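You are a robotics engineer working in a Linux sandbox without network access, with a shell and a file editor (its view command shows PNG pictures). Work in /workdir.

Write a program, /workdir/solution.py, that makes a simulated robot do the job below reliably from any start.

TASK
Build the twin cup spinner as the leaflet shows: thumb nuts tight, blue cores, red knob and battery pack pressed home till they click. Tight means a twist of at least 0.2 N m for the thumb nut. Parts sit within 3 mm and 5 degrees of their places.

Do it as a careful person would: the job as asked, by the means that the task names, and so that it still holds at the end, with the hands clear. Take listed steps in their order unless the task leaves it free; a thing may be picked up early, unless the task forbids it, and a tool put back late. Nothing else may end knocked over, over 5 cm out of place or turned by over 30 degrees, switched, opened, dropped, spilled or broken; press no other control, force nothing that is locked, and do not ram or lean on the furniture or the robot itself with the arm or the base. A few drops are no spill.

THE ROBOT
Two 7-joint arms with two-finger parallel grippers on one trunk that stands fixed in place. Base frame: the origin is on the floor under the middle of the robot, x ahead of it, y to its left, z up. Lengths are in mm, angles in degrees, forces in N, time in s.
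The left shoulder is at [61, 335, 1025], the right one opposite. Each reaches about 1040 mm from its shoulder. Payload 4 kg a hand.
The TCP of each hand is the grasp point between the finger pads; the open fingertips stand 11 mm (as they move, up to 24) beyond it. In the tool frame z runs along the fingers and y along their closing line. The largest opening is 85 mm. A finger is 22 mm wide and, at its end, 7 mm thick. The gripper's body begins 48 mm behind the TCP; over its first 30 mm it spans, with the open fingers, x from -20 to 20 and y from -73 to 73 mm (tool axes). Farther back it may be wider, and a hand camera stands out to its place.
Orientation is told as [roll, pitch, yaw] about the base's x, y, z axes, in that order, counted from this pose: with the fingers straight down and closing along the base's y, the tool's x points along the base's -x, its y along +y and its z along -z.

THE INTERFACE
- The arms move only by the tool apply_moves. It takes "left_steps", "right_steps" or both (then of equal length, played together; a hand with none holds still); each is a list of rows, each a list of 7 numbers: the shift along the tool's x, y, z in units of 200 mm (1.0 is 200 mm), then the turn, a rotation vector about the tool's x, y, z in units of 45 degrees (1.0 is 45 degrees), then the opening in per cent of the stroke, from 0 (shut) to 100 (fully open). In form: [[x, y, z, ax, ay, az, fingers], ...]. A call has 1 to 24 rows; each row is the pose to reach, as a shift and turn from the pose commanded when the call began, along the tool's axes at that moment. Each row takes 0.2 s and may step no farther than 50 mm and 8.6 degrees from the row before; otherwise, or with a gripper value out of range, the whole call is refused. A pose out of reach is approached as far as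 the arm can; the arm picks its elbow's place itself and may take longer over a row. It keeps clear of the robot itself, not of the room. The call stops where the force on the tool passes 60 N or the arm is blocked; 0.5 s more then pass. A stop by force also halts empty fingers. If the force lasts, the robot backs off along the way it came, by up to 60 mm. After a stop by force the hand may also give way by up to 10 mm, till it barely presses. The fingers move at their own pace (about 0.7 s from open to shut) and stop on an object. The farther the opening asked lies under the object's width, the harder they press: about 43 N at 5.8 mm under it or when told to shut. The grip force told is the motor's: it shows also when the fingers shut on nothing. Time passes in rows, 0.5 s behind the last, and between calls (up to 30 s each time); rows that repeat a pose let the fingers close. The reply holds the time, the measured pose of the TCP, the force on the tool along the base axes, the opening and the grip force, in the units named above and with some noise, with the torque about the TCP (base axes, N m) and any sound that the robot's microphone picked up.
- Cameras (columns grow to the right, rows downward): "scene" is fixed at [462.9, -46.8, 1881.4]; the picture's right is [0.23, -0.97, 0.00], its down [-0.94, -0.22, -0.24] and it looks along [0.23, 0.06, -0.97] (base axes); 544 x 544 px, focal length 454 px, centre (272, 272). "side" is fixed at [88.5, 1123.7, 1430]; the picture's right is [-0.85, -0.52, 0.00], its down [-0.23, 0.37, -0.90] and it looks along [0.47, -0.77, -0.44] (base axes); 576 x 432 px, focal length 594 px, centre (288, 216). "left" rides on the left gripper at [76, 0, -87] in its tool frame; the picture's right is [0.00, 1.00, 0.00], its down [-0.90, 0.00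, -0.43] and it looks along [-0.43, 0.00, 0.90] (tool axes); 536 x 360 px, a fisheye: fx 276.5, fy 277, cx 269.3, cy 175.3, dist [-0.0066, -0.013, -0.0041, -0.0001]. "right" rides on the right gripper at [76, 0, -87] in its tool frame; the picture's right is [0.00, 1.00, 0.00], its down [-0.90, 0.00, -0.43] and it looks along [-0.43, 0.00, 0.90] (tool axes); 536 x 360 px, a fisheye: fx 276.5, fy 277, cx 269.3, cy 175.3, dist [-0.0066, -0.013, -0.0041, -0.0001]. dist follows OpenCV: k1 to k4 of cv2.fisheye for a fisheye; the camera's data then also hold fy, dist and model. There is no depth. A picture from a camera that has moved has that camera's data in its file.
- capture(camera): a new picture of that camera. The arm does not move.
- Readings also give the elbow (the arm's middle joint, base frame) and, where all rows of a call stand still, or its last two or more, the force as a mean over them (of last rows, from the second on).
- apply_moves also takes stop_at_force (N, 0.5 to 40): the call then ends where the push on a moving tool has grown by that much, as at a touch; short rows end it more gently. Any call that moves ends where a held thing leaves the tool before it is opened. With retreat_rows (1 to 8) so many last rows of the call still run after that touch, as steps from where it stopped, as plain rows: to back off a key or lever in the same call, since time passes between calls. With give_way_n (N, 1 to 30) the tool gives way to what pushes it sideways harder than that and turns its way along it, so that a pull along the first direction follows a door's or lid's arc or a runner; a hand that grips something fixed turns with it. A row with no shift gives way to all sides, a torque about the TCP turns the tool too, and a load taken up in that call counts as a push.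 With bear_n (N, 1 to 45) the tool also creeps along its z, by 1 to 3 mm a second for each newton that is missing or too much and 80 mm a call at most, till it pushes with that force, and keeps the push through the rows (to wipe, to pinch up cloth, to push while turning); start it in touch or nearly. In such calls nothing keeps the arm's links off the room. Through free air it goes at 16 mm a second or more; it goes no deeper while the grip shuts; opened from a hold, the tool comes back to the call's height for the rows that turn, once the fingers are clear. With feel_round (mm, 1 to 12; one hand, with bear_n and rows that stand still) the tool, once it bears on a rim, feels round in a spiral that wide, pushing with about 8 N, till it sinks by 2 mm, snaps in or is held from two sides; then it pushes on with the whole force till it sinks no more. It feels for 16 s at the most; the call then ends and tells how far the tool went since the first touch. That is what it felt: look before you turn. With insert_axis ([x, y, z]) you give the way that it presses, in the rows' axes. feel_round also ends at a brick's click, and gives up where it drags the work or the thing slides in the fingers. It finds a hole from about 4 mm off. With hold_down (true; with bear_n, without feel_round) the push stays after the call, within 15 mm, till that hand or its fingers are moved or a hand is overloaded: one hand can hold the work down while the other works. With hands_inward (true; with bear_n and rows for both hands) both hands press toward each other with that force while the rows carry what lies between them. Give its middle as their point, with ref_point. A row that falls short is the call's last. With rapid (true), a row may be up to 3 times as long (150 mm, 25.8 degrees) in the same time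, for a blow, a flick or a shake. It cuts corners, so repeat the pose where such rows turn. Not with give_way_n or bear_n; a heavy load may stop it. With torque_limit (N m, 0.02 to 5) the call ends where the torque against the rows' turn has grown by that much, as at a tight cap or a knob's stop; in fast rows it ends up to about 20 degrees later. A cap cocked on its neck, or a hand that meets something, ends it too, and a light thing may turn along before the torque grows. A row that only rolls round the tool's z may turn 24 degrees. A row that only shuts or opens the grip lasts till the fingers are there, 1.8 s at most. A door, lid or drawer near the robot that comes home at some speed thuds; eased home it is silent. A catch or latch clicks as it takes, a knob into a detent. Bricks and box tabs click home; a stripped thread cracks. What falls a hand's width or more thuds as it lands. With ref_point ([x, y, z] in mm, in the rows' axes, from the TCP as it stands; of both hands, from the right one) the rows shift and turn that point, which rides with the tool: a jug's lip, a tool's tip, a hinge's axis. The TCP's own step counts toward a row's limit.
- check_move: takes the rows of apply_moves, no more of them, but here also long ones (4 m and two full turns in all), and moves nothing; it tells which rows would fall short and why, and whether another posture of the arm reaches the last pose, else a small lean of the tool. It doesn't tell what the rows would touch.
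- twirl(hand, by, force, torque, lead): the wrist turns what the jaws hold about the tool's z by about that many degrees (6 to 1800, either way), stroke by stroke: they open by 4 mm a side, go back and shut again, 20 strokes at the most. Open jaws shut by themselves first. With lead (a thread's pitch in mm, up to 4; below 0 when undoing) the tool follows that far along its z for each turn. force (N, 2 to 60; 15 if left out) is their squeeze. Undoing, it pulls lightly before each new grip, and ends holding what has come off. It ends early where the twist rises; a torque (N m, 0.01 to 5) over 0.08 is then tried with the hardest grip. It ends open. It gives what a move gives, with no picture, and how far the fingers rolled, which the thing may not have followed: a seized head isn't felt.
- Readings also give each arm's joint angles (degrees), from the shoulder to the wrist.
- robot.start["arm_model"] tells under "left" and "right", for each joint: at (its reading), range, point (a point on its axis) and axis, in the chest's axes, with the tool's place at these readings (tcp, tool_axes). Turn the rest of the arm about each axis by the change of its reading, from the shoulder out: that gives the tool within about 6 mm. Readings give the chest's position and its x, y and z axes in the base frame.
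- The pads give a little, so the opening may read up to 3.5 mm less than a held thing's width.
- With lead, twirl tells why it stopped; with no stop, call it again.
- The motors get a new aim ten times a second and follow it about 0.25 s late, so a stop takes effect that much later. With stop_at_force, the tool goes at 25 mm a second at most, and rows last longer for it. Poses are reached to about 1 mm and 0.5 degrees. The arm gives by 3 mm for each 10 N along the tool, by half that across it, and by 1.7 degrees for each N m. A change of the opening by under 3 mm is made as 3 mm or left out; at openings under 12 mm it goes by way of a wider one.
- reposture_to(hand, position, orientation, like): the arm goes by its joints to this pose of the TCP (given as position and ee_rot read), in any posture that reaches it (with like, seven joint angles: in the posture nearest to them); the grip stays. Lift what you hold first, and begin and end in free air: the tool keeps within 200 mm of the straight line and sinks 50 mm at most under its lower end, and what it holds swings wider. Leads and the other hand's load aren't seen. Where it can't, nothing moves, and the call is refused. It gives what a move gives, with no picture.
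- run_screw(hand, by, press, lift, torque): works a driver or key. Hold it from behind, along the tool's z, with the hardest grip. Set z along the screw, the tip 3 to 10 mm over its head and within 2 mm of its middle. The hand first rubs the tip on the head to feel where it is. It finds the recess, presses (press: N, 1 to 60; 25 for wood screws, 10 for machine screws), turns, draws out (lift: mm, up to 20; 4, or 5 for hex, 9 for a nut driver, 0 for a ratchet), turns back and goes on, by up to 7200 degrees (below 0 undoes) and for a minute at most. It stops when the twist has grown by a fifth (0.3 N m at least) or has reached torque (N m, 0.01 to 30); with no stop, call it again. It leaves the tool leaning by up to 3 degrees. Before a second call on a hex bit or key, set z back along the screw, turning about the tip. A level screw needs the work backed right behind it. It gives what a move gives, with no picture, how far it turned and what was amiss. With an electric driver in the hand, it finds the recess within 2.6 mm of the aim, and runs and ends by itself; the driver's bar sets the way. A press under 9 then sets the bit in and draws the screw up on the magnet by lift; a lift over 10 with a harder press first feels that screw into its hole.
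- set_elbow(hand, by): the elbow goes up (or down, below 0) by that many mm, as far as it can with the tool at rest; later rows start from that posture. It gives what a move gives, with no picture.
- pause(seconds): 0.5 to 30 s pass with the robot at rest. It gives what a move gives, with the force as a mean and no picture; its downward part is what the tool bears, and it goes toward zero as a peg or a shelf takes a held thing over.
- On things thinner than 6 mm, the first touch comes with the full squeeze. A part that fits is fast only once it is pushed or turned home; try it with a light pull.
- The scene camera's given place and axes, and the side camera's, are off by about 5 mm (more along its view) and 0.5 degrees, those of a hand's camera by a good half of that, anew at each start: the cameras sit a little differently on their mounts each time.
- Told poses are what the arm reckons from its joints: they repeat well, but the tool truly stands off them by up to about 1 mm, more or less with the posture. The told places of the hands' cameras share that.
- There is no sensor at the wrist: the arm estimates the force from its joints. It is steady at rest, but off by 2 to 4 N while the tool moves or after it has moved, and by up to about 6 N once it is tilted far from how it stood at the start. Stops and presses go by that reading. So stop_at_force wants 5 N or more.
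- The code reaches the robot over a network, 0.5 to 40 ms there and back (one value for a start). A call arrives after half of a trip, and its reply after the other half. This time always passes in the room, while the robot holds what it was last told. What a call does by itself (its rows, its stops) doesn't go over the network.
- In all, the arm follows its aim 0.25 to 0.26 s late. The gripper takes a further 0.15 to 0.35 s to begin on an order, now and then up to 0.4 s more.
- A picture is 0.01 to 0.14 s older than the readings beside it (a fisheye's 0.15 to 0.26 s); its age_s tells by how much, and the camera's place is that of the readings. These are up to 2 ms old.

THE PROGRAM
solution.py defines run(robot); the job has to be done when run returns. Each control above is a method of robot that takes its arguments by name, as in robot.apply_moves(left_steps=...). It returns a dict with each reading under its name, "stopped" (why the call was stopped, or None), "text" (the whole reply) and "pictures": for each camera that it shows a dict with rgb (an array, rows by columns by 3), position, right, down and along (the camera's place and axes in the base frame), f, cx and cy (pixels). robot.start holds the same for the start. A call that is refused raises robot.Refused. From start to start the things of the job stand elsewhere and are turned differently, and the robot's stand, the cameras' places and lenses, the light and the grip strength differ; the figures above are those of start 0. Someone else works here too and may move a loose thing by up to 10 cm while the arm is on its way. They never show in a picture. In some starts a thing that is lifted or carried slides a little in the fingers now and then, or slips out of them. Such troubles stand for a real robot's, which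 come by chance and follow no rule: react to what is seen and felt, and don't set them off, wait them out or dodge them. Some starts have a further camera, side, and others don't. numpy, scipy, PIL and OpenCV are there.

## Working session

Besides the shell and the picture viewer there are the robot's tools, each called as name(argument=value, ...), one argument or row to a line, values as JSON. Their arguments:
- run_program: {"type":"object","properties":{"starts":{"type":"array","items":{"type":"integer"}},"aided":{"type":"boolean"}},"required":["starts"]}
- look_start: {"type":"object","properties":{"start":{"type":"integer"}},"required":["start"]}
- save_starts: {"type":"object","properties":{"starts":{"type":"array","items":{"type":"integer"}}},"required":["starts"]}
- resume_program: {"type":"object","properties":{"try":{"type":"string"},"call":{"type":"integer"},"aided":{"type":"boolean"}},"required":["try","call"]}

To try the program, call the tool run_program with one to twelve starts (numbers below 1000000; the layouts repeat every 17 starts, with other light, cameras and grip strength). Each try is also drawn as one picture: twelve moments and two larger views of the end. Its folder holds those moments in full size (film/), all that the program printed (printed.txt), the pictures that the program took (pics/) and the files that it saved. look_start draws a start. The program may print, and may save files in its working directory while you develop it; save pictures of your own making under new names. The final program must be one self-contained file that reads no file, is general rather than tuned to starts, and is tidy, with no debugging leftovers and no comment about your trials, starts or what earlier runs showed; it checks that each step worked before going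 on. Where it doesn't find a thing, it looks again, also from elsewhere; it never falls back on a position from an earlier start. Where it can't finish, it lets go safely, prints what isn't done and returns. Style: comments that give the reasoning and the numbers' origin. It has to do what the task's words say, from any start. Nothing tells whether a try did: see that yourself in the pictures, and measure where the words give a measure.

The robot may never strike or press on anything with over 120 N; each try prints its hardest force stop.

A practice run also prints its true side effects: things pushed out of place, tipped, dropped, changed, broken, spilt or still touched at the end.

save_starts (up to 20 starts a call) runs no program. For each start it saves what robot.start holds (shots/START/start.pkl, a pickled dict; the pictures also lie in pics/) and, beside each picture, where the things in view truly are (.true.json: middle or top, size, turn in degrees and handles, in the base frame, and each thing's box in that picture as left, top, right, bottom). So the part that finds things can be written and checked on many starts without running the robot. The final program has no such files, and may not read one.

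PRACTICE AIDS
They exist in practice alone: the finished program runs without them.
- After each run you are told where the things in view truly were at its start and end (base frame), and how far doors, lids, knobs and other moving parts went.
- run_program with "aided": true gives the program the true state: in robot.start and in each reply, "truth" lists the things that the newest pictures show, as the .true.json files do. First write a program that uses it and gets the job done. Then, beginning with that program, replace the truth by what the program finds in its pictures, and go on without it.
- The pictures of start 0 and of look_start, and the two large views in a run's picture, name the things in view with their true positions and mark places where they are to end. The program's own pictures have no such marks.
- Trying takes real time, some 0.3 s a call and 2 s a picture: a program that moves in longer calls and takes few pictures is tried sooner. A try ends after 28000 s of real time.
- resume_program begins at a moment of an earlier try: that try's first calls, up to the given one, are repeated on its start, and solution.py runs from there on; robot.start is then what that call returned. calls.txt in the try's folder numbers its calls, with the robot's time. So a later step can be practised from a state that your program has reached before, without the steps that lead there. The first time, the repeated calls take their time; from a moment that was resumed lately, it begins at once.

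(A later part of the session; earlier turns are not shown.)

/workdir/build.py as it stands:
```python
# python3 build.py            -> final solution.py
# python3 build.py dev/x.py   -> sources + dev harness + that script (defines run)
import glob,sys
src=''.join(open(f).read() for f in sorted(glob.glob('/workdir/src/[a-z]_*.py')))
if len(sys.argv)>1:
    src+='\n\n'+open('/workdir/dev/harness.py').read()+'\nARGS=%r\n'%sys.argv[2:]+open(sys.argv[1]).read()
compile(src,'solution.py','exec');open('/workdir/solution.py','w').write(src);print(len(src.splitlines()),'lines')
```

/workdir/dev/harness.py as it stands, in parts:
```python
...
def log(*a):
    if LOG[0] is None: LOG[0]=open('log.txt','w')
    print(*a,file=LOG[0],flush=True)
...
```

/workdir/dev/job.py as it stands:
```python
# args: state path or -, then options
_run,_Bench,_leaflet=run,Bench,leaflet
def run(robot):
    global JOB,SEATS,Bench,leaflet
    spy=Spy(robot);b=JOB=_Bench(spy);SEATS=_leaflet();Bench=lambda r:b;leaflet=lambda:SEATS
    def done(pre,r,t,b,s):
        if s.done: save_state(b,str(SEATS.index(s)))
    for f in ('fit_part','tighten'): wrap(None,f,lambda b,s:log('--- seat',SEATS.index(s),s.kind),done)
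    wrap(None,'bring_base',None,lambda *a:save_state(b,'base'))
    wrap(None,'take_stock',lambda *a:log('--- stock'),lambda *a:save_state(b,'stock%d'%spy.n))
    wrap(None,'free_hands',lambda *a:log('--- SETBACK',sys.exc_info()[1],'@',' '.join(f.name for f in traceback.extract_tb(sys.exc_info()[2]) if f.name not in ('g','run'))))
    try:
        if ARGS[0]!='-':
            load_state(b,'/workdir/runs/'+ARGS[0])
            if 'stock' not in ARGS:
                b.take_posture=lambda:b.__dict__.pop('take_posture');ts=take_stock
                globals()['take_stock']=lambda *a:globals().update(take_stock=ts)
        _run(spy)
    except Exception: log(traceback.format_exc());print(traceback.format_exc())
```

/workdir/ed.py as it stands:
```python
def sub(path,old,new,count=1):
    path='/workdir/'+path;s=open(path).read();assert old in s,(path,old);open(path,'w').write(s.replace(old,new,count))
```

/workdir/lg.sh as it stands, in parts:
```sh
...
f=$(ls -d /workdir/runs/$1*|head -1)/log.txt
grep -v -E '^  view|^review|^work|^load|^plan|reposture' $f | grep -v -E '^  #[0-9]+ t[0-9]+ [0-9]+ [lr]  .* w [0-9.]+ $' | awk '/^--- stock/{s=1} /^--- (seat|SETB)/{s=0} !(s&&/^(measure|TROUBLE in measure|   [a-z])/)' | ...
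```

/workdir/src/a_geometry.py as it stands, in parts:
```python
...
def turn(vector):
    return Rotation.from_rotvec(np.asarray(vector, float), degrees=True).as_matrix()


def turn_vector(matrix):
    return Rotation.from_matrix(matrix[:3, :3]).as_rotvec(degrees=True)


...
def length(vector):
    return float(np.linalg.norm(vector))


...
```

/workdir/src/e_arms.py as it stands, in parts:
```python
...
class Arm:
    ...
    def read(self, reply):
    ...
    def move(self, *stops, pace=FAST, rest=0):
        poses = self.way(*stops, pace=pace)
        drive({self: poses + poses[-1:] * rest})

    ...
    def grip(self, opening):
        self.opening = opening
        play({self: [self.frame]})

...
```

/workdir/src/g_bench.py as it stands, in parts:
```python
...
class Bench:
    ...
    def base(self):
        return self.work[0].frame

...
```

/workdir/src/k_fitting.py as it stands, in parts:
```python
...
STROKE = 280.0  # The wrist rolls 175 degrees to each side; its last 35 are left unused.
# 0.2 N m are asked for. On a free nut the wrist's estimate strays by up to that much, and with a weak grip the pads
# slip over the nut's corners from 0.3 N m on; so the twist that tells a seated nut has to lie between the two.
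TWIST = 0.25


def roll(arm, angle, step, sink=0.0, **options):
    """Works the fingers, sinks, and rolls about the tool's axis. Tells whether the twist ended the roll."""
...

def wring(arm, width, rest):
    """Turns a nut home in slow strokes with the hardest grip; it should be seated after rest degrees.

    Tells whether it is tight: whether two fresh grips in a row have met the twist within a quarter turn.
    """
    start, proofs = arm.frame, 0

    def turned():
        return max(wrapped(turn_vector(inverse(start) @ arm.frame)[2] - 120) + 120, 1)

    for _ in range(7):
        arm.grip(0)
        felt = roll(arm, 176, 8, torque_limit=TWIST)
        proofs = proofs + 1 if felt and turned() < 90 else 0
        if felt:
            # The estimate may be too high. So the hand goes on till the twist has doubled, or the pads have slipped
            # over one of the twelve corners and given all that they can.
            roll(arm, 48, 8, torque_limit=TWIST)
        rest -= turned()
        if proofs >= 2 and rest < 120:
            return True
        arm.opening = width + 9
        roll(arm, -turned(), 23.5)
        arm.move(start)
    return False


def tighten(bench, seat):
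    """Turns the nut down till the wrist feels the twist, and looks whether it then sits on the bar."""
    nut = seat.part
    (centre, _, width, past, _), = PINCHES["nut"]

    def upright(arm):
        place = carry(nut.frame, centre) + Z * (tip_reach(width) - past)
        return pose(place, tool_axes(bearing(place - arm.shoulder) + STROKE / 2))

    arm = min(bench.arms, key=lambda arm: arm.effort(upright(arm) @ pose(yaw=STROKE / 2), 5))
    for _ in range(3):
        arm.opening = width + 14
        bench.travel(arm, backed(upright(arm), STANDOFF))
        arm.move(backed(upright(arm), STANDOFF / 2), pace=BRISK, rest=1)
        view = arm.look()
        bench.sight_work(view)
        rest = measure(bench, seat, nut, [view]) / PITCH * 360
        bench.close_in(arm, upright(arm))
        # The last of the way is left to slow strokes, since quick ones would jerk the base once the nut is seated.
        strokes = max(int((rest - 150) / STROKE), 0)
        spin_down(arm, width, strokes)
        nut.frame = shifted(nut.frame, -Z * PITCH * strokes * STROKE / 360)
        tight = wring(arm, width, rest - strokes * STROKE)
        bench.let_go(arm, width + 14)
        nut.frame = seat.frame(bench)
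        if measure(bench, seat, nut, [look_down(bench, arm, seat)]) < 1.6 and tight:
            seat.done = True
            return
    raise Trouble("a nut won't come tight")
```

```bash
cd /workdir; cat runs/040_start27/log.txt | sed 's/stopped in row/row/; s/ (left hand)//; s/; the commanded pose is now the measured one//; s/  */ /g' | cut -c1-170
```

```text
 #1 t595 1 l 678.2 159.7 851.6 | 0.1 -0.2 -56.0 F -2.8 -0.3 0.3 w 26.0 
 #2 t600 24 l torque_limit=0.25 678.9 159.6 851.3 | 0.0 0.0 -148.3 F -1.2 -2.1 -0.4 w 26.0 G 31.1 Tz 0.17 j7 -28.5 row 14: the torque grew by the amount asked
 #3 t603 8 l torque_limit=0.25 678.9 159.3 851.2 | 0.2 0.0 163.7 F -0.8 -0.6 0.4 w 26.0 G 31.4 Tz -0.1 j7 15.7 
 #4 t606 8 l 678.0 158.8 851.4 | 0.0 0.0 -55.1 F 0.1 1.2 -0.2 w 34.8 
 #5 t607 1 l 679.8 160.3 851.4 | 0.2 -0.5 -55.8 F 0.0 0.4 -0.5 w 34.8 
 #6 t608 1 l 678.1 160.3 851.6 | -0.3 0.0 -55.8 F -2.7 0.1 0.5 w 25.2 
 #7 t613 24 l torque_limit=0.25 679.4 159.4 851.2 | 0.0 -0.1 -176.6 F -1.6 0.1 0.1 w 25.2 G 30.8 Tz -0.05 j7 2.2 row 18: the torque grew by the amount asked
 #8 t615 8 l torque_limit=0.25 679.4 159.3 851.1 | 0.1 0.0 177.2 F -0.9 -0.5 -0.6 w 25.2 G 30.7 Tz -0.22 j7 7.6 row 5: the torque grew by the amount asked
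 #9 t618 8 l 679.7 159.6 850.6 | -0.2 0.0 -54.8 F -1.1 0.8 -0.6 w 34.4 
 #10 t619 1 l 678.6 160.0 853.0 | 0.4 -0.3 -55.4 F -0.5 0.3 -0.9 w 34.4 
 #11 t620 1 l 678.3 159.7 852.1 | 0.4 -0.3 -55.9 F -1.7 -0.4 -0.4 w 25.6 
 #12 t622 24 l torque_limit=0.25 677.8 160.9 852.0 | 0.3 0.0 -71.3 F -3.7 0.1 0.0 w 25.2 G 30.5 Tz -0.13 j7 -97.3 row 6: the torque grew by the amount asked
 #13 t623 8 l torque_limit=0.25 678.5 160.3 852.0 | 0.2 0.1 -73.8 F -1.7 -1.2 -1.1 w 25.2 G 30.5 Tz 0.02 j7 -95.5 row 4: the torque grew by the amount asked
 #14 t624 3 l 678.2 160.9 851.1 | 0.3 0.1 -55.6 F -0.7 0.3 -0.9 w 34.4 
 #15 t625 1 l 679.0 160.3 852.7 | 0.3 0.1 -55.8 F -0.8 0.3 -1.0 w 34.4 
 #16 t626 1 l 678.3 160.1 852.5 | -0.3 -0.2 -55.8 F -2.6 -0.1 -0.9 w 26.0 
 #17 t628 24 l torque_limit=0.25 678.5 159.8 852.6 | -0.2 -0.3 -71.1 F -2.9 0.1 -1.0 w 25.2 G 30.7 Tz -0.01 j7 -97.5 row 5: the torque grew by the amount asked
 #18 t629 8 l torque_limit=0.25 678.5 159.7 852.6 | -0.1 -0.4 -73.9 F -2.5 -0.3 -1.0 w 25.2 G 30.4 Tz 0.09 j7 -94.9 row 4: the torque grew by the amount asked
 #19 t630 1 l 678.5 159.7 852.6 | -0.1 -0.4 -73.9 F -1.2 -0.1 -1.7 w 39.2 
 #20 t631 4 l 678.9 159.7 887.9 | -0.1 -0.4 -73.9 F -0.7 0.8 -1.3 w 39.2 
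 #21 t636 20 l 577.9 359.2 1037.6 | 0.7 -0.1 -173.9 F -0.2 0.3 0.5 w 39.2 
```

```bash
cd /workdir && for r in 036_start27 036_start28 036_start29 034_start26; do sed -n '/^base path/,/STATE base/p' runs/$r/log.txt | grep -E '^  #' | grep -E ' w [3-6]\.[0-9] ' | cut -c1-110; echo; done
```

```text
  #44 t91 1 l  792.6 177.8 839.4 | 0.0 10.1 165.9 F 0.2 0.0 0.1 w 5.6 
  #44 t91 1 r  652.1 75.8 840.3 | 0.0 20.2 -103.7 F 0.2 -0.9 0.2 w 5.6 
  #45 t96 20 l  674.0 160.4 839.1 | -0.1 10.4 160.0 F 1.8 -0.7 0.1 w 5.6 
  #45 t96 20 r  523.8 73.8 840.2 | 0.2 19.9 -110.0 F 5.7 -2.7 0.1 w 5.6 

  #42 t88 1 l  624.8 16.6 841.0 | 0.3 -0.3 -162.5 F 0.8 -0.3 0.5 w 5.6 
  #42 t88 1 r  769.4 -72.9 840.8 | 0.1 20.1 -153.3 F -1.0 1.3 1.0 w 5.6 
  #43 t92 18 l  528.3 49.7 840.9 | 0.2 0.2 -159.5 F 6.2 0.3 0.4 w 5.6 
  #43 t92 18 r  676.2 -36.1 839.9 | 0.2 20.4 -150.3 F 4.0 -3.1 -0.2 w 5.6 
  #44 t93 2 l  524.2 50.3 840.7 | 0.2 -0.4 -159.3 F 6.4 2.5 -0.7 w 5.6 
  #44 t93 2 r  672.8 -34.3 839.9 | 0.5 19.8 -149.8 F 1.2 -4.6 -0.6 w 5.6 

  #42 t91 1 l  751.6 67.4 841.4 | -0.5 10.2 133.8 F 1.5 0.2 1.1 w 5.6 
  #42 t91 1 r  681.1 -89.5 842.5 | 0.0 20.5 154.3 F -1.7 -1.5 -1.3 w 5.6 
  #43 t97 24 l  609.0 63.3 854.5 | -0.3 10.2 -176.2 F 0.8 -1.1 -8.8 w 5.6 
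  #43 t97 24 r  683.7 -91.8 855.6 | -0.4 20.4 -156.3 F 1.1 -1.3 -11.5 w 5.6 
  #44 t102 19 l  521.8 25.6 842.0 | -0.6 10.2 -140.6 F -0.4 0.0 -9.4 w 5.6 
  #44 t102 19 r  673.5 -55.8 843.2 | 0.3 20.8 -119.8 F 1.1 -1.1 -8.8 w 5.6 

  #37 t87 1 l  796.8 161.1 842.2 | 0.2 19.5 138.8 F -1.8 0.4 1.1 w 5.6 
  #37 t87 1 r  647.3 78.3 842.6 | 0.0 10.0 -111.1 F 0.8 -0.3 3.5 w 5.6 
  #38 t92 20 l  674.4 170.9 841.2 | -0.3 19.9 139.8 F 4.5 0.8 0.5 w 5.6 
  #38 t92 20 r  528.5 81.7 842.7 | 0.5 10.3 -110.3 F 8.5 0.1 2.1 w 5.6 
  #39 t93 2 l  670.5 170.0 841.2 | 0.0 19.3 140.0 F 2.5 3.2 0.2 w 5.6 
  #39 t93 2 r  524.0 81.7 842.6 | 0.2 10.1 -109.9 F 6.0 -2.0 2.2 w 5.6 
```

```bash
cd /workdir && cat > /tmp/e.py <<'EOF'
from ed import sub
s=open('src/k_fitting.py').read()
i=s.index('def wring');j=s.index('def tighten')
s=s[:i]+'''def wring(arm, width, rest):
    """Turns a nut home in slow strokes with the hardest grip; it should be seated after rest degrees.

    The strokes go on till the twist is firm, or so far past the seat that the pads must have slipped and given all
    that they can. The nut counts as tight if two fresh grips then both meet the proving twist within a quarter turn.
    """
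    start = arm.frame

    def stroke(angle, twist):
        arm.grip(0)
        felt = roll(arm, angle, 8, torque_limit=twist)
        arm.opening = width + 9
        roll(arm, -max(length(turn_vector(inverse(start) @ arm.frame)), 1), 23.5)
        arm.move(start)
        return felt

    for count in range(1, 5):
        seated = stroke(168, FIRM_TWIST) or 168 * count > rest + 100
        if seated and stroke(88, PROVING_TWIST) and stroke(88, PROVING_TWIST):
            return True
    return False


'''+s[j:]
open('src/k_fitting.py','w').write(s)
sub('src/k_fitting.py','''# 0.2 N m are asked for. On a free nut the wrist's estimate strays by up to that much, and with a weak grip the pads
# slip over the nut's corners from 0.3 N m on; so the twist that tells a seated nut has to lie between the two.
TWIST = 0.25
''','''# 0.2 N m are asked for. The wrist's estimate strays by about 0.1, so twice that is aimed at, which is still under half
# of what would turn the base. But a weak grip slips over the nut's corners at 0.3, so a proof has to ask for less.
FIRM_TWIST, PROVING_TWIST = 0.4, 0.25
''')
EOF
PYTHONPATH=. python3 /tmp/e.py; sed -n '/^PITCH/,$p' src/k_fitting.py; python3 build.py dev/job.py -
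```

```text
PITCH = 1.0  # A nut is seen to sink by this for each turn.
STROKE = 280.0  # The wrist rolls 175 degrees to each side; its last 35 are left unused.
# 0.2 N m are asked for. The wrist's estimate strays by about 0.1, so twice that is aimed at, which is still under half
# of what would turn the base. But a weak grip slips over the nut's corners at 0.3, so a proof has to ask for less.
FIRM_TWIST, PROVING_TWIST = 0.4, 0.25


def roll(arm, angle, step, sink=0.0, **options):
    """Works the fingers, sinks, and rolls about the tool's axis. Tells whether the twist ended the roll."""
    rolls = [arm.frame @ pose(sink * Z, yaw=np.sign(angle) * part) for part in spread(0, abs(angle), step)]
    stopped = play({arm: [arm.frame] + rolls}, **options)
    if stopped and "torque" not in stopped:
        raise Trouble(f"the turning of a nut was stopped: {stopped}")
    return bool(stopped)


def spin_down(arm, width, strokes):
    """Runs a nut down its stud in long, quick strokes. The grip is light, so the pads slip if the nut is seated."""
    for _ in range(strokes):
        # The hand first sinks by a little more than the nut will, which keeps the nut on the start of its thread.
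        arm.opening = width - 3
        roll(arm, STROKE, 23.5, 1.5)
        arm.opening = width + 9
        roll(arm, -STROKE, 23.5, PITCH * STROKE / 360 - 1.5)


def wring(arm, width, rest):
    """Turns a nut home in slow strokes with the hardest grip; it should be seated after rest degrees.

    The strokes go on till the twist is firm, or so far past the seat that the pads must have slipped and given all
    that they can. The nut counts as tight if two fresh grips then both meet the proving twist within a quarter turn.
    """
    start = arm.frame

    def stroke(angle, twist):
        arm.grip(0)
        felt = roll(arm, angle, 8, torque_limit=twist)
        arm.opening = width + 9
        roll(arm, -max(length(turn_vector(inverse(start) @ arm.frame)), 1), 23.5)
        arm.move(start)
        return felt

    for count in range(1, 5):
        seated = stroke(168, FIRM_TWIST) or 168 * count > rest + 100
        if seated and stroke(88, PROVING_TWIST) and stroke(88, PROVING_TWIST):
            return True
    return False


def tighten(bench, seat):
    """Turns the nut down till the wrist feels the twist, and looks whether it then sits on the bar."""
    nut = seat.part
    (centre, _, width, past, _), = PINCHES["nut"]

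    def upright(arm):
        place = carry(nut.frame, centre) + Z * (tip_reach(width) - past)
        return pose(place, tool_axes(bearing(place - arm.shoulder) + STROKE / 2))

    arm = min(bench.arms, key=lambda arm: arm.effort(upright(arm) @ pose(yaw=STROKE / 2), 5))
    for _ in range(3):
        arm.opening = width + 14
        bench.travel(arm, backed(upright(arm), STANDOFF))
        arm.move(backed(upright(arm), STANDOFF / 2), pace=BRISK, rest=1)
        view = arm.look()
        bench.sight_work(view)
        rest = measure(bench, seat, nut, [view]) / PITCH * 360
        bench.close_in(arm, upright(arm))
        # The last of the way is left to slow strokes, since quick ones would jerk the base once the nut is seated.
        strokes = max(int((rest - 150) / STROKE), 0)
        spin_down(arm, width, strokes)
        nut.frame = shifted(nut.frame, -Z * PITCH * strokes * STROKE / 360)
        tight = wring(arm, width, rest - strokes * STROKE)
        bench.let_go(arm, width + 14)
        nut.frame = seat.frame(bench)
        if measure(bench, seat, nut, [look_down(bench, arm, seat)]) < 1.6 and tight:
            seat.done = True
            return
    raise Trouble("a nut won't come tight")
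2568 lines
```

run_program(
  starts=[30,31,32],
)

```text
start 30: the program ran to its end; ended at 1711 s after 889 calls; force stops 0; side effects: none; picture: runs/041_start30/film.png
truly, at the start (base frame, mm): spinner base middle [700.0, 34.0, 790.0], turned -12.0 degrees; pink drip pan middle [656.0, 398.0, 757.0], turned -96.0 degrees; bearing block middle [752.0, -156.0, 778.0], turned -83.0 degrees; clamp bar middle [764.0, -256.0, 762.0], turned -83.0 degrees; white arbor middle [804.0, 319.0, 771.0], turned -117.0 degrees; yellow gear middle [618.0, -180.0, 796.0], turned 99.0 degrees; pink drip pan middle [643.0, 269.0, 757.0], turned -96.0 degrees; bearing block middle [758.0, -206.0, 778.0], turned -83.0 degrees; clamp bar middle [769.0, -302.0, 762.0], turned -83.0 degrees; white arbor middle [859.0, 313.0, 771.0], turned -117.0 degrees; yellow gear middle [626.0, -244.0, 796.0], turned 99.0 degrees; spinner motor middle [640.0, -355.0, 791.0], turned -83.0 degrees; gear guard middle [778.0, -360.0, 801.0], turned -83.0 degrees; blue cup core middle [735.0, 386.0, 792.0], turned 119.0 degrees; blue cup core middle [723.0, 266.0, 792.0], turned 117.0 degrees; thumb nut middle [594.0, 430.0, 755.0], turned -96.0 degrees
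truly, at the end (base frame, mm): spinner base middle [598.0, 30.0, 790.0], turned -90.0 degrees; pink drip pan middle [554.0, 134.0, 765.0], turned -90.0 degrees; bearing block middle [598.0, 65.0, 786.0], turned -90.0 degrees; clamp bar middle [598.0, 64.0, 820.0], turned -90.0 degrees; white arbor middle [553.0, 52.0, 808.0], turned 0.0 degrees; yellow gear middle [644.0, -45.0, 807.0], turned 0.0 degrees; pink drip pan middle [644.0, 133.0, 765.0], turned -90.0 degrees; bearing block middle [599.0, -16.0, 786.0], turned -90.0 degrees; clamp bar middle [599.0, -15.0, 820.0], turned -90.0 degrees; white arbor middle [644.0, 52.0, 808.0], turned 0.0 degrees; yellow gear middle [553.0, -45.0, 807.0], turned 179.0 degrees; spinner motor middle [598.0, -70.0, 799.0], turned -90.0 degrees; gear guard middle [598.0, -46.0, 809.0], turned -90.0 degrees; blue cup core middle [553.0, 154.0, 808.0], turned 2.0 degrees; blue cup core middle [643.0, 154.0, 808.0], turned 1.0 degrees; thumb nut middle [674.0, 65.0, 831.0], turned -154.0 degrees
Setback: row 1 steps farther than a row can; nothing moved
Setback: the bar is not where it was seen
Setback: the fingers closed on 50 mm, which is not the battery
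The spinner is built.

start 31: the program ran to its end; ended at 2002 s after 1075 calls; force stops 0; side effects: none; picture: runs/041_start31/film.png
truly, at the start (base frame, mm): spinner base middle [727.0, 81.0, 790.0], turned -89.0 degrees; pink drip pan middle [649.0, 477.0, 757.0], turned -95.0 degrees; bearing block middle [773.0, -131.0, 778.0], turned -92.0 degrees; clamp bar middle [770.0, -231.0, 762.0], turned -92.0 degrees; white arbor middle [798.0, 400.0, 771.0], turned -119.0 degrees; yellow gear middle [638.0, -133.0, 796.0], turned 92.0 degrees; pink drip pan middle [638.0, 348.0, 757.0], turned -95.0 degrees; bearing block middle [771.0, -181.0, 778.0], turned -92.0 degrees; clamp bar middle [768.0, -278.0, 762.0], turned -92.0 degrees; white arbor middle [853.0, 396.0, 771.0], turned -116.0 degrees; yellow gear middle [636.0, -198.0, 796.0], turned 92.0 degrees; spinner motor middle [632.0, -310.0, 791.0], turned -92.0 degrees; gear guard middle [768.0, -336.0, 801.0], turned -92.0 degrees; blue cup core middle [728.0, 466.0, 792.0], turned 115.0 degrees; blue cup core middle [719.0, 346.0, 792.0], turned 111.0 degrees; thumb nut middle [585.0, 410.0, 755.0], turned -110.0 degrees
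truly, at the end (base frame, mm): spinner base middle [603.0, 82.0, 790.0], turned -90.0 degrees; pink drip pan middle [558.0, 185.0, 765.0], turned -90.0 degrees; bearing block middle [603.0, 117.0, 786.0], turned -90.0 degrees; clamp bar middle [603.0, 117.0, 820.0], turned -90.0 degrees; white arbor middle [558.0, 104.0, 808.0], turned 1.0 degrees; yellow gear middle [649.0, 7.0, 807.0], turned -177.0 degrees; pink drip pan middle [648.0, 186.0, 765.0], turned -89.0 degrees; bearing block middle [604.0, 37.0, 786.0], turned -90.0 degrees; clamp bar middle [603.0, 37.0, 820.0], turned -90.0 degrees; white arbor middle [648.0, 104.0, 808.0], turned -180.0 degrees; yellow gear middle [559.0, 6.0, 807.0], turned 1.0 degrees; spinner motor middle [604.0, -18.0, 799.0], turned -90.0 degrees; gear guard middle [604.0, 6.0, 809.0], turned -90.0 degrees; blue cup core middle [557.0, 205.0, 808.0], turned 3.0 degrees; blue cup core middle [647.0, 206.0, 808.0], turned -180.0 degrees; thumb nut middle [679.0, 117.0, 831.0], turned -169.0 degrees
Setback: an arm fell short of a pose
Setback: the bar is held up 9.0 mm short
Setback: the bar is not where it was seen
Setback: a move was stopped: stopped in row 4 (left hand): the held thing left the tool; the commanded pose is now the measured one
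Setback: the battery is not where it was seen
Setback: the fingers can't get at the pan
Setback: the fingers can't get at the pan
Setback: the fingers can't get at the pan
Not done: pan

start 32: the program ran to its end; ended at 1625 s after 883 calls; force stops 0; side effects: none; picture: runs/041_start32/film.png
truly, at the start (base frame, mm): spinner base middle [735.0, 85.0, 790.0], turned -94.0 degrees; pink drip pan middle [618.0, 517.0, 757.0], turned -158.0 degrees; bearing block middle [763.0, -130.0, 778.0], turned -90.0 degrees; clamp bar middle [763.0, -230.0, 762.0], turned -90.0 degrees; white arbor middle [792.0, 404.0, 771.0], turned -116.0 degrees; yellow gear middle [628.0, -137.0, 796.0], turned 94.0 degrees; pink drip pan middle [638.0, 337.0, 757.0], turned -89.0 degrees; bearing block middle [763.0, -180.0, 778.0], turned -90.0 degrees; clamp bar middle [763.0, -277.0, 762.0], turned -90.0 degrees; white arbor middle [847.0, 405.0, 771.0], turned -113.0 degrees; yellow gear middle [628.0, -202.0, 796.0], turned 94.0 degrees; spinner motor middle [623.0, -293.0, 791.0], turned 78.0 degrees; gear guard middle [765.0, -335.0, 801.0], turned -90.0 degrees; blue cup core middle [716.0, 463.0, 792.0], turned 168.0 degrees; blue cup core middle [718.0, 343.0, 792.0], turned 165.0 degrees; thumb nut middle [709.0, 542.0, 749.0], turned 58.0 degrees
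truly, at the end (base frame, mm): spinner base middle [600.0, 74.0, 790.0], turned -89.0 degrees; pink drip pan middle [644.0, 178.0, 765.0], turned 91.0 degrees; bearing block middle [601.0, 29.0, 786.0], turned -89.0 degrees; clamp bar middle [599.0, 109.0, 820.0], turned -89.0 degrees; white arbor middle [645.0, 100.0, 808.0], turned -180.0 degrees; yellow gear middle [646.0, 3.0, 808.0], turned -180.0 degrees; pink drip pan middle [555.0, 177.0, 765.0], turned -89.0 degrees; bearing block middle [600.0, 110.0, 786.0], turned -89.0 degrees; clamp bar middle [600.0, 29.0, 820.0], turned -89.0 degrees; white arbor middle [555.0, 96.0, 808.0], turned 1.0 degrees; yellow gear middle [557.0, -2.0, 807.0], turned 2.0 degrees; spinner motor middle [602.0, -25.0, 799.0], turned -89.0 degrees; gear guard middle [601.0, -1.0, 809.0], turned -89.0 degrees; blue cup core middle [552.0, 197.0, 808.0], turned 179.0 degrees; blue cup core middle [645.0, 202.0, 808.0], turned -180.0 degrees; thumb nut middle [525.0, 28.0, 831.0], turned -27.0 degrees
Setback: the pan is held up 2.6 mm short
Setback: the fingers closed on 50 mm, which is not the battery
The spinner is built.
```

```bash
cd /workdir; for s in 30 31 32; do echo == $s; f=$(ls -d runs/041_start$s)/log.txt; grep -c set_elbow $f; grep -n -E "SETBACK|leant|REFUSED|crack|thud" $f | cut -c1-250; grep -E "torque_limit" $f | awk '{printf "%s %s %s yaw %s G %s %s| ", $1,$4,substr($5,14),$12,$20,($0~/torque grew/?"STOP":"")} END{print ""}'; done
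```

```text
== 30
1
213:REFUSED apply_moves row 1 steps farther than a row can; nothing moved
214:--- SETBACK row 1 steps farther than a row can; nothing moved @ build fit_part insert slide_home feel <genexpr> play call call _answer
513:--- SETBACK the bar is not where it was seen @ build fit_part fetch take review doubt
1239:--- SETBACK the fingers closed on 50 mm, which is not the battery @ build fit_part fetch take
#377 l 0.4 yaw 127.9 G 39.7 | #381 l 0.4 yaw -136.8 G 39.4 STOP| #385 l 0.25 yaw -76.7 G 40.0 STOP| #389 l 0.25 yaw -79.4 G 39.9 STOP| #437 r 0.4 yaw -167.1 G 39.5 | #441 r 0.4 yaw -81.1 G 39.7 STOP| #445 r 0.25 yaw -0.6 G 39.6 STOP| #449 r 0.25 yaw -0.4 G 40.3 STOP| #502 r 0.4 yaw 179.5 G 39.4 | #506 r 0.4 yaw 179.9 G 40.0 | #510 r 0.4 yaw -21.2 G 39.6 STOP| #514 r 0.25 yaw -12.9 G 39.4 STOP| #518 r 0.25 yaw -39.7 G 39.9 STOP| #567 l 0.4 yaw 114.9 G 39.4 | #571 l 0.4 yaw -164.8 G 39.9 STOP| #575 l 0.25 yaw -78.4 G 40.0 STOP| #579 l 0.25 yaw -80.0 G 39.7 STOP| 
== 31
1
365:--- SETBACK an arm fell short of a pose @ build fit_part let_go move drive
515:--- SETBACK the bar is held up 9.0 mm short @ build fit_part insert
581:--- SETBACK the bar is not where it was seen @ build fit_part fetch take review doubt
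995:--- SETBACK a move was stopped: stopped in row 4 (left hand): the held thing left the tool; the commanded pose is now the measured one @ build fit_part travel rise move drive
1388:--- SETBACK the battery is not where it was seen @ build fit_part fetch take review doubt
1755:--- SETBACK the fingers can't get at the pan @ build fit_part take_in_place
1811:--- SETBACK the fingers can't get at the pan @ build fit_part take_in_place
1869:--- SETBACK the fingers can't get at the pan @ build fit_part take_in_place
#437 l 0.4 yaw 132.5 G 36.8 | #441 l 0.4 yaw -153.7 G 36.3 STOP| #445 l 0.25 yaw -64.3 G 37.2 STOP| #449 l 0.25 yaw -65.3 G 36.2 STOP| #495 l 0.4 yaw 126.6 G 37.0 | #499 l 0.4 yaw -167.8 G 36.5 STOP| #503 l 0.25 yaw -76.0 G 36.9 STOP| #507 l 0.25 yaw -77.0 G 37.4 STOP| #553 l 0.4 yaw 126.0 G 36.5 | #557 l 0.4 yaw 162.2 G 36.7 STOP| #561 l 0.25 yaw -73.9 G 36.7 STOP| #565 l 0.25 yaw -74.0 G 36.7 STOP| #653 l 0.4 yaw 119.6 G 37.2 | #657 l 0.4 yaw -168.3 G 36.8 STOP| #661 l 0.25 yaw -78.6 G 37.1 STOP| #665 l 0.25 yaw -83.9 G 36.9 STOP| 
== 32
1
225:--- SETBACK the pan is held up 2.6 mm short @ build fit_part insert
1241:--- SETBACK the fingers closed on 50 mm, which is not the battery @ build fit_part fetch take
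#377 l 0.4 yaw 131.6 G 43.7 | #381 l 0.4 yaw -135.5 G 44.0 STOP| #385 l 0.25 yaw -89.9 G 43.6 STOP| #389 l 0.25 yaw -60.7 G 43.7 STOP| #435 l 0.4 yaw 125.8 G 44.0 | #439 l 0.4 yaw 154.5 G 43.8 STOP| #443 l 0.25 yaw -74.9 G 43.4 STOP| #447 l 0.25 yaw -75.0 G 43.5 STOP| #494 l 0.4 yaw 125.2 G 43.7 | #498 l 0.4 yaw -136.2 G 43.6 STOP| #502 l 0.25 yaw -75.1 G 44.0 STOP| #506 l 0.25 yaw -77.7 G 44.1 STOP| #556 r 0.4 yaw -170.0 G 43.5 | #560 r 0.4 yaw -81.1 G 43.1 STOP| #564 r 0.25 yaw -4.9 G 43.8 STOP| #568 r 0.25 yaw -10.0 G 43.7 STOP| 
```

```bash
cd /workdir && cat > f.sh <<'EOF'
sed -n "$2" runs/$1/log.txt | grep -v '^  view' | sed 's/stopped in row/row/; s/ (right hand)//; s/ (left hand)//; s/; the commanded pose is now the measured one//; s/  */ /g' | cut -c1-${3:-170}
EOF
sh f.sh 041_start30 '190,216p'; echo ------; sh f.sh 041_start32 '150,228p'
```

```text
 #107 t181 8 r 597.7 65.3 926.7 | 0.1 0.0 -179.8 F 0.3 0.2 -2.0 w 14.1 
 #108 t182 2 r 599.4 64.3 916.4 | 0.1 0.1 -179.8 F -0.1 -0.2 -1.6 w 14.1 
work [598.69 30.08 756.29] y-89.8 t0.1 moved [-0.26 0.07 0. ] [ 0.09 -0.09 0.1 ] 0.86/803 0.1s
load block moved (tool axes) [-0.13 -0.02 -0.13] [-0.03 0.07 0.04] 0.35/117 0.1s
sight block left 100.25 [ 0.98 1.02 -0. ] [ 0.13 -0.06 -0.06]
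 #110 t183 2 r 598.0 65.5 908.5 | 0.1 0.1 -179.8 F 0.0 -0.9 0.5 w 14.1 
work [598.63 29.91 756.81] y-89.8 t0.1 moved [ 0.17 -0.06 0.52] [0.02 0.08 0.01] 0.87/788 0.1s
load block moved (tool axes) [-0.02 -0.01 -0. ] [-0. -0.03 0.02] 0.36/117 0.1s
sight block left 91.79 [-0.55 -0.31 0. ] [ 0.08 -0.15 -0.09]
 #112 t184 2 r 598.5 65.3 904.8 | -0.2 -0.1 -179.8 F -0.5 1.0 -2.1 w 14.1 
 #113 t186 24 r stop=8 598.9 64.5 900.3 | -0.2 0.4 -179.8 F 0.0 1.1 0.6 w 14.1 row 6: FORCE; 
work [598.5 30.26 756.52] y-89.7 t0.0 moved [-0.35 -0.13 -0.29] [-0.07 -0.01 0.02] 0.86/795 0.2s
load block moved (tool axes) [0.02 0.02 0.01] [ 0.01 0. -0.04] 0.34/117 0.1s
sight block left 83.87 [0.52 0.96 0. ] [ 0.46 0.17 -0.07]
 #115 t204 1 r bear_n=9 feel_round=3 598.2 65.7 887.1 | -0.5 1.3 -178.9 F 1.6 1.2 7.6 w 14.1 
 >> ['the right tool went since the first touch: [-0.8, 0.6, -12.9]']
work [598.61 30.4 756.46] y-89.8 t0.1 moved [-0.15 0.11 -0.06] [ 0.08 -0.06 -0.02] 0.86/766 0.2s
load block moved (tool axes) [17.6 0.05 -1.03] [ 0.03 11.41 -0.04] 0.39/110 0.1s
sight block left 72.19 [-1. 18.74 0. ] [12.68 0.66 0.83]
REFUSED apply_moves row 1 steps farther than a row can; nothing moved
--- SETBACK row 1 steps farther than a row can; nothing moved @ build fit_part insert slide_home feel <genexpr> play call call _answer
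 #118 t207 3 r 597.8 63.0 938.9 | 0.0 0.1 -178.5 F 1.1 -0.1 -1.8 w 14.1 
 #119 t208 2 r 598.6 66.3 945.0 | -0.4 1.1 -178.5 F 0.2 0.6 -0.8 w 14.1 
------
 #87 t149 2 l 527.8 177.6 793.1 | -2.4 -0.1 90.3 F -0.1 0.4 0.4 w 2.9 
 #88 t151 7 l stop=8 528.6 178.4 788.6 | -3.2 -0.2 90.9 F -0.7 -0.7 0.8 w 3.2 row 7: FORCE; 
work [602.32 75.12 756.34] y-89.7 t0.0 moved [-0.62 0.18 0.02] [ 0.06 0.06 -0.25] 0.67/274 0.1s
load pan moved (tool axes) [ 0.47 0.97 -3.19] [-0.55 0.2 0.21] 0.74/62 0.1s
sight pan left 3.98 [ 0.68 -0.67 0. ] [-0.01 -0.14 0.5 ]
 #90 t169 1 l bear_n=9 feel_round=3 527.0 178.9 787.6 | -2.7 0.1 89.4 F -2.7 -0.9 7.9 w 3.2 
 >> ['the left tool went since the first touch: [-1.4, 0.4, -0.2]']
work [600.77 75.1 755.96] y-89.5 t0.1 moved [ 0.01 -1.55 -0.38] [-0.05 -0.03 0.16] 0.69/251 0.1s
load pan moved (tool axes) [0.15 0.4 0.4 ] [-0.2 -0. -0.13] 0.77/57 0.1s
sight pan left 2.73 [ 1.04 -1.09 0. ] [-0.65 -0.4 -1.03]
 #92 t170 6 l stop=8 527.3 178.9 787.6 | -3.1 0.0 90.9 F -1.0 0.0 1.9 w 2.9 row 3: FORCE; 
work [600.93 75.23 755.73] y-89.7 t0.1 moved [-0.13 0.16 -0.23] [-0.03 0.04 -0.22] 0.69/253 0.1s
load pan moved (tool axes) [0.22 0.05 0.19] [-0.11 -0.14 0.27] 0.76/61 0.1s
sight pan left 2.86 [ 0.82 -1.16 0. ] [-0.33 -0.2 0.43]
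 #94 t172 4 l stop=12 528.4 179.2 806.7 | -3.4 -0.4 91.3 F -1.3 -1.1 -0.7 w 2.9 
 #95 t173 2 l 527.4 180.0 802.6 | -3.1 0.0 90.4 F -0.1 -0.1 0.1 w 2.9 
work [600.6 75.29 755.97] y-89.8 t0.1 moved [-0.07 -0.33 0.25] [ 0.04 -0.02 -0.05] 0.72/305 0.1s
load pan moved (tool axes) [-0.17 -0.06 -0.09] [ 0.05 -0.08 -0.12] 0.78/66 0.1s
sight pan left 17.76 [-0.11 -0.78 -0. ] [-0.32 -0.11 0.1 ]
 #97 t174 2 l 528.8 179.8 796.0 | -3.4 -0.4 90.4 F 0.3 -0.6 0.9 w 2.9 
work [601.13 74.77 755.92] y-89.4 t0.1 moved [ 0.53 0.53 -0.05] [-0.04 -0.01 0.34] 0.69/296 0.1s
load pan moved (tool axes) [-0.01 -0. -0.04] [0.01 0.03 0.02] 0.78/66 0.1s
sight pan left 11.38 [-0.91 0.86 0. ] [ 0.03 0.27 -0.26]
 #99 t175 2 l 527.4 179.4 790.3 | -3.8 -0.1 90.4 F -0.7 -0.3 1.4 w 2.9 
 #100 t177 8 l stop=8 528.5 178.9 788.3 | -3.6 0.0 90.5 F -0.9 -0.4 0.5 w 3.2 row 7: FORCE; 
work [600.53 75.38 756.38] y-89.5 t0.1 moved [-0.62 -0.6 0.46] [-0.01 0.01 -0.11] 0.69/277 0.1s
load pan moved (tool axes) [ 0.04 -0.4 -0.4 ] [ 0.36 0.1 -0.03] 0.76/68 0.1s
sight pan left 3.72 [0.88 1.43 0. ] [ 0.59 -0.24 -0.02]
 #102 t194 1 l bear_n=9 feel_round=3 526.7 179.0 787.7 | -3.0 0.5 91.9 F 1.4 -6.0 7.8 w 3.2 
 >> ['the left tool went since the first touch: [-2.2, 0.2, -0.2]']
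work [600.62 75.43 756.22] y-89.7 t0.1 moved [-0.05 0.09 -0.16] [ 0.03 0.02 -0.19] 0.68/273 0.2s
load pan moved (tool axes) [0.18 0.41 0.48] [-0.4 -0.25 0.34] 0.79/68 0.1s
sight pan left 2.50 [ 0.75 -1.45 0. ] [-0.43 -0.5 1.24]
 #104 t196 5 l stop=8 526.6 179.6 787.7 | -3.1 0.4 90.7 F -0.1 0.0 1.0 w 2.9 row 4: FORCE; 
work [602.1 75. 756.13] y-89.2 t0.0 moved [ 0.43 1.48 -0.09] [ 0.03 -0.01 0.56] 0.70/259 0.1s
load pan moved (tool axes) [-0.26 0.07 -0.15] [ 0.04 0.11 -0.22] 0.76/66 0.1s
sight pan left 2.81 [-0.49 -2.06 0. ] [-0.33 -0.51 -0.3 ]
 #106 t198 4 l stop=12 526.6 180.0 806.7 | -3.2 0.4 90.7 F 0.3 -0.4 -1.8 w 2.9 
 #107 t198 2 l 528.5 178.9 802.8 | -3.4 0.0 90.7 F -0.5 0.1 1.3 w 2.9 
work [601.28 75.09 756.24] y-89.3 t0.1 moved [-0.11 -0.82 0.12] [ 0.03 0.04 -0.08] 0.72/325 0.1s
load pan moved (tool axes) [ 0.04 -0.12 0.04] [ 0.05 -0.09 -0.05] 0.78/67 0.1s
sight pan left 17.85 [0.23 0.78 0. ] [-0.01 -0.06 -0.16]
 #109 t200 2 l 528.2 178.4 796.3 | -3.4 0.0 91.2 F 0.6 -1.0 0.6 w 2.9 
work [601.1 75.14 755.88] y-89.2 t0.0 moved [-0.05 -0.18 -0.37] [-0.04 -0.04 0.09] 0.66/295 0.1s
load pan moved (tool axes) [-0.05 -0.01 0. ] [ 0.02 -0.05 -0.06] 0.79/66 0.1s
sight pan left 11.76 [ 0.43 0.82 -0. ] [0.05 0.02 0.32]
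 #111 t201 3 l 527.5 179.1 790.5 | -3.4 0.0 90.7 F 1.3 1.1 -0.3 w 2.9 
 #112 t203 8 l stop=8 527.2 178.8 787.9 | -3.6 0.2 91.0 F -0.5 0.7 3.9 w 3.2 row 5: FORCE; 
work [601.9 74.72 756.12] y-89.0 t0.1 moved [0.44 0.8 0.25] [-0.01 0.02 0.12] 0.72/262 0.1s
load pan moved (tool axes) [-0.06 -0.36 -0.44] [0.27 0.17 0.02] 0.75/68 0.1s
sight pan left 3.63 [-0.37 -0.32 -0. ] [ 0.53 -0.37 -0.02]
 #114 t210 1 l bear_n=9 feel_round=3 524.9 179.6 787.9 | -4.8 0.3 90.8 F 2.4 -0.7 0.7 w 2.9 row 1: it sank and bears again, or is held from two sides
 >> ['the left tool went since the first touch: [-2.2, 0.7, 0.0]']
work [601.93 75.01 756.2 ] y-89.0 t0.1 moved [-0.29 0.04 0.08] [-0.01 0.01 0.01] 0.71/264 0.1s
load pan moved (tool axes) [0.13 0.28 0.29] [-0.19 0.01 0.03] 0.79/65 0.1s
sight pan left 3.80 [-0.66 -2.29 0. ] [ 1.55 -0.48 -0.27]
 #116 t211 6 l stop=8 526.9 179.1 787.8 | -3.1 0.1 91.1 F -0.5 -0.9 1.0 w 2.9 row 4: FORCE; 
work [601.64 74.87 756.52] y-89.3 t0.0 moved [ 0.14 -0.29 0.32] [ 0.05 -0.05 -0.24] 0.68/260 0.2s
load pan moved (tool axes) [0.07 0.03 0.04] [-0.01 -0.02 0.03] 0.78/66 0.1s
sight pan left 2.65 [-0.24 -1.29 0. ] [-0.21 -0.21 0.24]
 #118 t213 4 l stop=12 528.0 178.5 807.0 | -3.2 0.1 91.1 F 1.5 -0.5 -0.4 w 2.9 
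TROUBLE in fit_part the pan is held up 2.6 mm short
--- SETBACK the pan is held up 2.6 mm short @ build fit_part insert
 #120 t216 4 l 527.8 178.6 896.3 | -3.1 -0.1 91.1 F -0.3 0.7 0.0 w 2.9 
 #121 t217 5 l 610.5 337.9 895.3 | -3.3 -0.3 91.0 F 0.8 -0.4 -0.9 w 2.9 
 #122 t223 24 l stop=6 611.0 337.9 779.7 | -3.6 0.1 90.4 F 0.6 -0.5 0.7 w 2.9 row 24: FORCE; 
```

```bash
cd /workdir && sh f.sh 041_start30 '1212,1244p' | grep -v "^plan.*NONE" | tail -22; grep -n "^   battery" runs/041_start30/log.txt; echo ------; sh f.sh 041_start32 '1205,1246p' | grep -v "^plan.*NONE" | tail -22;  grep -n "^   battery" runs/041_start32/log.txt; grep -h -A12 -E "^review battery" runs/03[3-6]*/log.txt runs/041*/log.txt | grep -E " 1 [lr] " | awk '{print $NF}' | tr '\n' ' '
```

```text
plan battery right cost 8.7 w 47.6 open 62/56 at [-4.24 0. 16.76] | lean 45 roll 60 far 585 | lean 45 roll -90 far 676 0.2s
plan battery right cost 1.1 w 47.6 open 62/56 at [ 0. 0. 15.] | lean 0 roll 90 far 700 | lean 0 roll 90 far 533 0.1s
plan battery right cost 8.7 w 47.6 open 62/56 at [-4.24 0. 16.76] | lean 45 roll 60 far 585 | lean 45 roll -90 far 680 0.2s
plan battery right cost 1.1 w 47.6 open 62/56 at [ 0. 0. 15.] | lean 0 roll 90 far 692 | lean 0 roll 90 far 533 0.1s
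plan battery right cost 8.6 w 47.6 open 62/56 at [-4.6 0. 17.14] | lean 40 roll -120 far 596 | lean 50 roll 90 far 699 0.3s
plan battery right cost 4.0 w 47.6 open 62/56 at [-1.69 0. 17.37] | lean 25 roll -90 far 705 | lean 25 roll -90 far 484 0.3s
 #709 t1390 4 r 750.9 -91.3 889.3 | 0.0 9.5 150.0 F 2.7 -0.2 -1.5 w 85.1 
 #710 t1393 14 r 739.4 -127.4 884.0 | -0.1 44.8 -120.0 F 2.9 -0.4 0.9 w 85.1 
review battery [769.18 -80.36 759.63] y150.2 t90.1 moved [ 3.73 -1.72 1.09] [-0.36 -0.05 6.4 ] 0.85/124 0.2s
 #712 t1397 set_elbow r by=150 739.5 -127.7 883.7 | -0.2 44.8 -120.1 F 1.0 0.0 -1.1 w 85.1 J -2.7 50.4 -7.2 77.5 -54.5 40.5 98.5 
 >> ['right hand out of reach, approached as far as the arm can: row 1']
 #713 t1399 8 r 737.5 -127.5 795.3 | 9.2 44.7 -113.9 F 0.5 -0.9 -0.6 w 62.0 
review battery [769.14 -80.2 759.77] y153.7 t90.5 moved [ 0.15 0.1 -0.12] [-0.45 -0.42 0.36] 0.61/100 0.1s
 #715 t1401 6 r stop=10 751.7 -106.5 770.3 | 9.5 45.2 -114.1 F 4.1 0.0 0.0 w 62.0 
 #716 t1403 1 r 751.8 -106.8 770.8 | 9.5 45.2 -114.1 F 4.1 -0.8 0.5 w 50.4 
TROUBLE in fit_part the fingers closed on 50 mm, which is not the battery
--- SETBACK the fingers closed on 50 mm, which is not the battery @ build fit_part fetch take
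 #718 t1405 1 r 751.8 -106.8 770.8 | 9.5 45.2 -114.1 F 4.2 -0.8 0.5 w 59.2 
 #719 t1408 8 r stop=15 736.4 -127.0 794.2 | 9.5 45.2 -114.1 F 2.7 -0.3 -1.4 w 59.2 
 #720 t1409 4 r 736.1 -126.7 893.0 | 9.4 45.2 -114.2 F 3.9 -1.6 -1.1 w 59.2 
 #721 t1412 7 r 548.1 -300.1 1071.0 | -8.5 14.5 -158.7 F 2.3 -0.2 -0.7 w 59.2 
 #722 t1413 6 r 439.7 -400.5 1175.8 | -0.1 0.1 179.9 F 0.9 2.2 0.7 w 59.2 
47:   battery [ 568.18 -299.68  764.23] y-0.4 t90.0 
278:   battery [ 567.88 -299.97  764.14] y-80.9 t90.0 
564:   battery [ 567.97 -299.92  764.38] y-63.7 t90.0 
1296:   battery [769.74 -78.55 755.86] y-145.4 t90.0
------
plan battery right cost 13.9 w 47.6 open 62/56 at [-1.41 0. 19.59] | lean 45 roll -0 far 525 | lean 45 roll -90 far 699 0.4s
plan battery left cost 4.0 w 31.8 open 46/37 at [ 0. 2.05 15.36] | lean 20 roll -0 far 700 | lean 20 roll 1 far 535 0.3s
plan battery right cost 13.1 w 47.6 open 62/56 at [-1.53 0. 19.71] | lean 40 roll -0 far 542 | lean 50 roll -90 far 688 0.3s
plan battery right cost 1.4 w 47.6 open 62/56 at [-1.04 0. 15.09] | lean 10 roll 90 far 703 | lean 10 roll 91 far 531 0.1s
plan battery right cost 14.3 w 47.6 open 62/56 at [-1.41 0. 19.59] | lean 45 roll -0 far 525 | lean 45 roll -90 far 709 0.3s
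plan battery right cost 4.4 w 31.8 open 46/37 at [ 0. 1.04 17.14] | lean 15 roll -0 far 674 | lean 15 roll 1 far 486 0.1s
 #698 t1328 4 r 745.6 -89.7 890.0 | -0.2 19.9 -90.2 F -1.1 0.9 0.0 w 48.0 
 #699 t1330 8 r 542.3 -297.6 1081.6 | -5.5 3.4 -150.1 F -0.8 1.9 0.6 w 48.0 
 #700 t1332 6 r 440.5 -398.9 1175.4 | -0.2 -0.2 179.9 F -1.5 1.5 -0.2 w 48.0 
 #701 t1335 15 l 710.7 -72.6 883.6 | 0.2 39.9 -180.0 F 1.8 0.1 0.0 w 85.1 
review battery [766.28 -72.28 759.45] y99.6 t91.2 moved [ 3.55 -0.78 -0.01] [-0.87 -1.12 6.24] 0.87/140 0.2s
 #703 t1338 7 l 710.8 -67.6 802.6 | 8.0 40.9 -175.9 F 3.4 -0.2 3.3 w 61.1 
review battery [766.32 -72.09 759.11] y93.9 t90.5 moved [-0.32 0.23 -0.03] [0.27 0.62 0.1 ] 0.75/100 0.0s
 #705 t1340 7 l stop=10 734.1 -68.8 773.8 | 7.9 40.0 -176.1 F 6.0 -0.9 3.0 w 61.1 
 #706 t1342 1 l 734.1 -68.4 773.0 | 8.3 40.2 -175.7 F 5.6 -0.5 2.8 w 49.9 
TROUBLE in fit_part the fingers closed on 50 mm, which is not the battery
--- SETBACK the fingers closed on 50 mm, which is not the battery @ build fit_part fetch take
 #708 t1345 1 l 734.5 -68.4 773.0 | 8.1 39.8 -176.1 F 2.1 0.3 0.4 w 58.9 
 #709 t1347 8 l stop=15 708.2 -67.6 797.6 | 8.2 40.1 -175.5 F 2.0 -1.2 -0.2 w 58.9 
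 #710 t1348 4 l 707.5 -65.0 893.0 | 8.5 40.2 -175.4 F 1.7 0.1 -1.6 w 58.9 
 #711 t1352 15 l 439.2 399.6 1174.0 | 0.1 0.3 -179.9 F 1.4 0.2 1.0 w 58.9 
 #712 t1354 reposture_to l 440.0 399.9 1175.0 | 0.0 -0.2 -179.9 F 1.2 -0.4 0.1 w 58.9 
47:   battery [ 532.99 -371.36  763.54] y-75.6 t94.6 
276:   battery [ 534.03 -372.6   761.85] y-90.7 t90.1 
1293:   battery [766.71 -69.84 758.7 ] y91.6 t90.1 
39.9 48.1 48.1 56.1 48.1 47.9 48.0 55.0 48.0 48.1 55.9 48.1 68.1 0.0 54.4 40.0 31.8 48.1 47.9 56.1 47.9 48.0 40.0 47.2 48.0 55.2 48.0 40.0 48.0 32.0 40.0 71.2 48.0 40.0 48.0 50.4 59.2 48.0 56.1 48.0 48.0 56.0 40.0 48.0 48.0 56.0 48.0 40.0 48.0 49.9 58.9 48.0 56.0 48.0 56.0 48.0 
```

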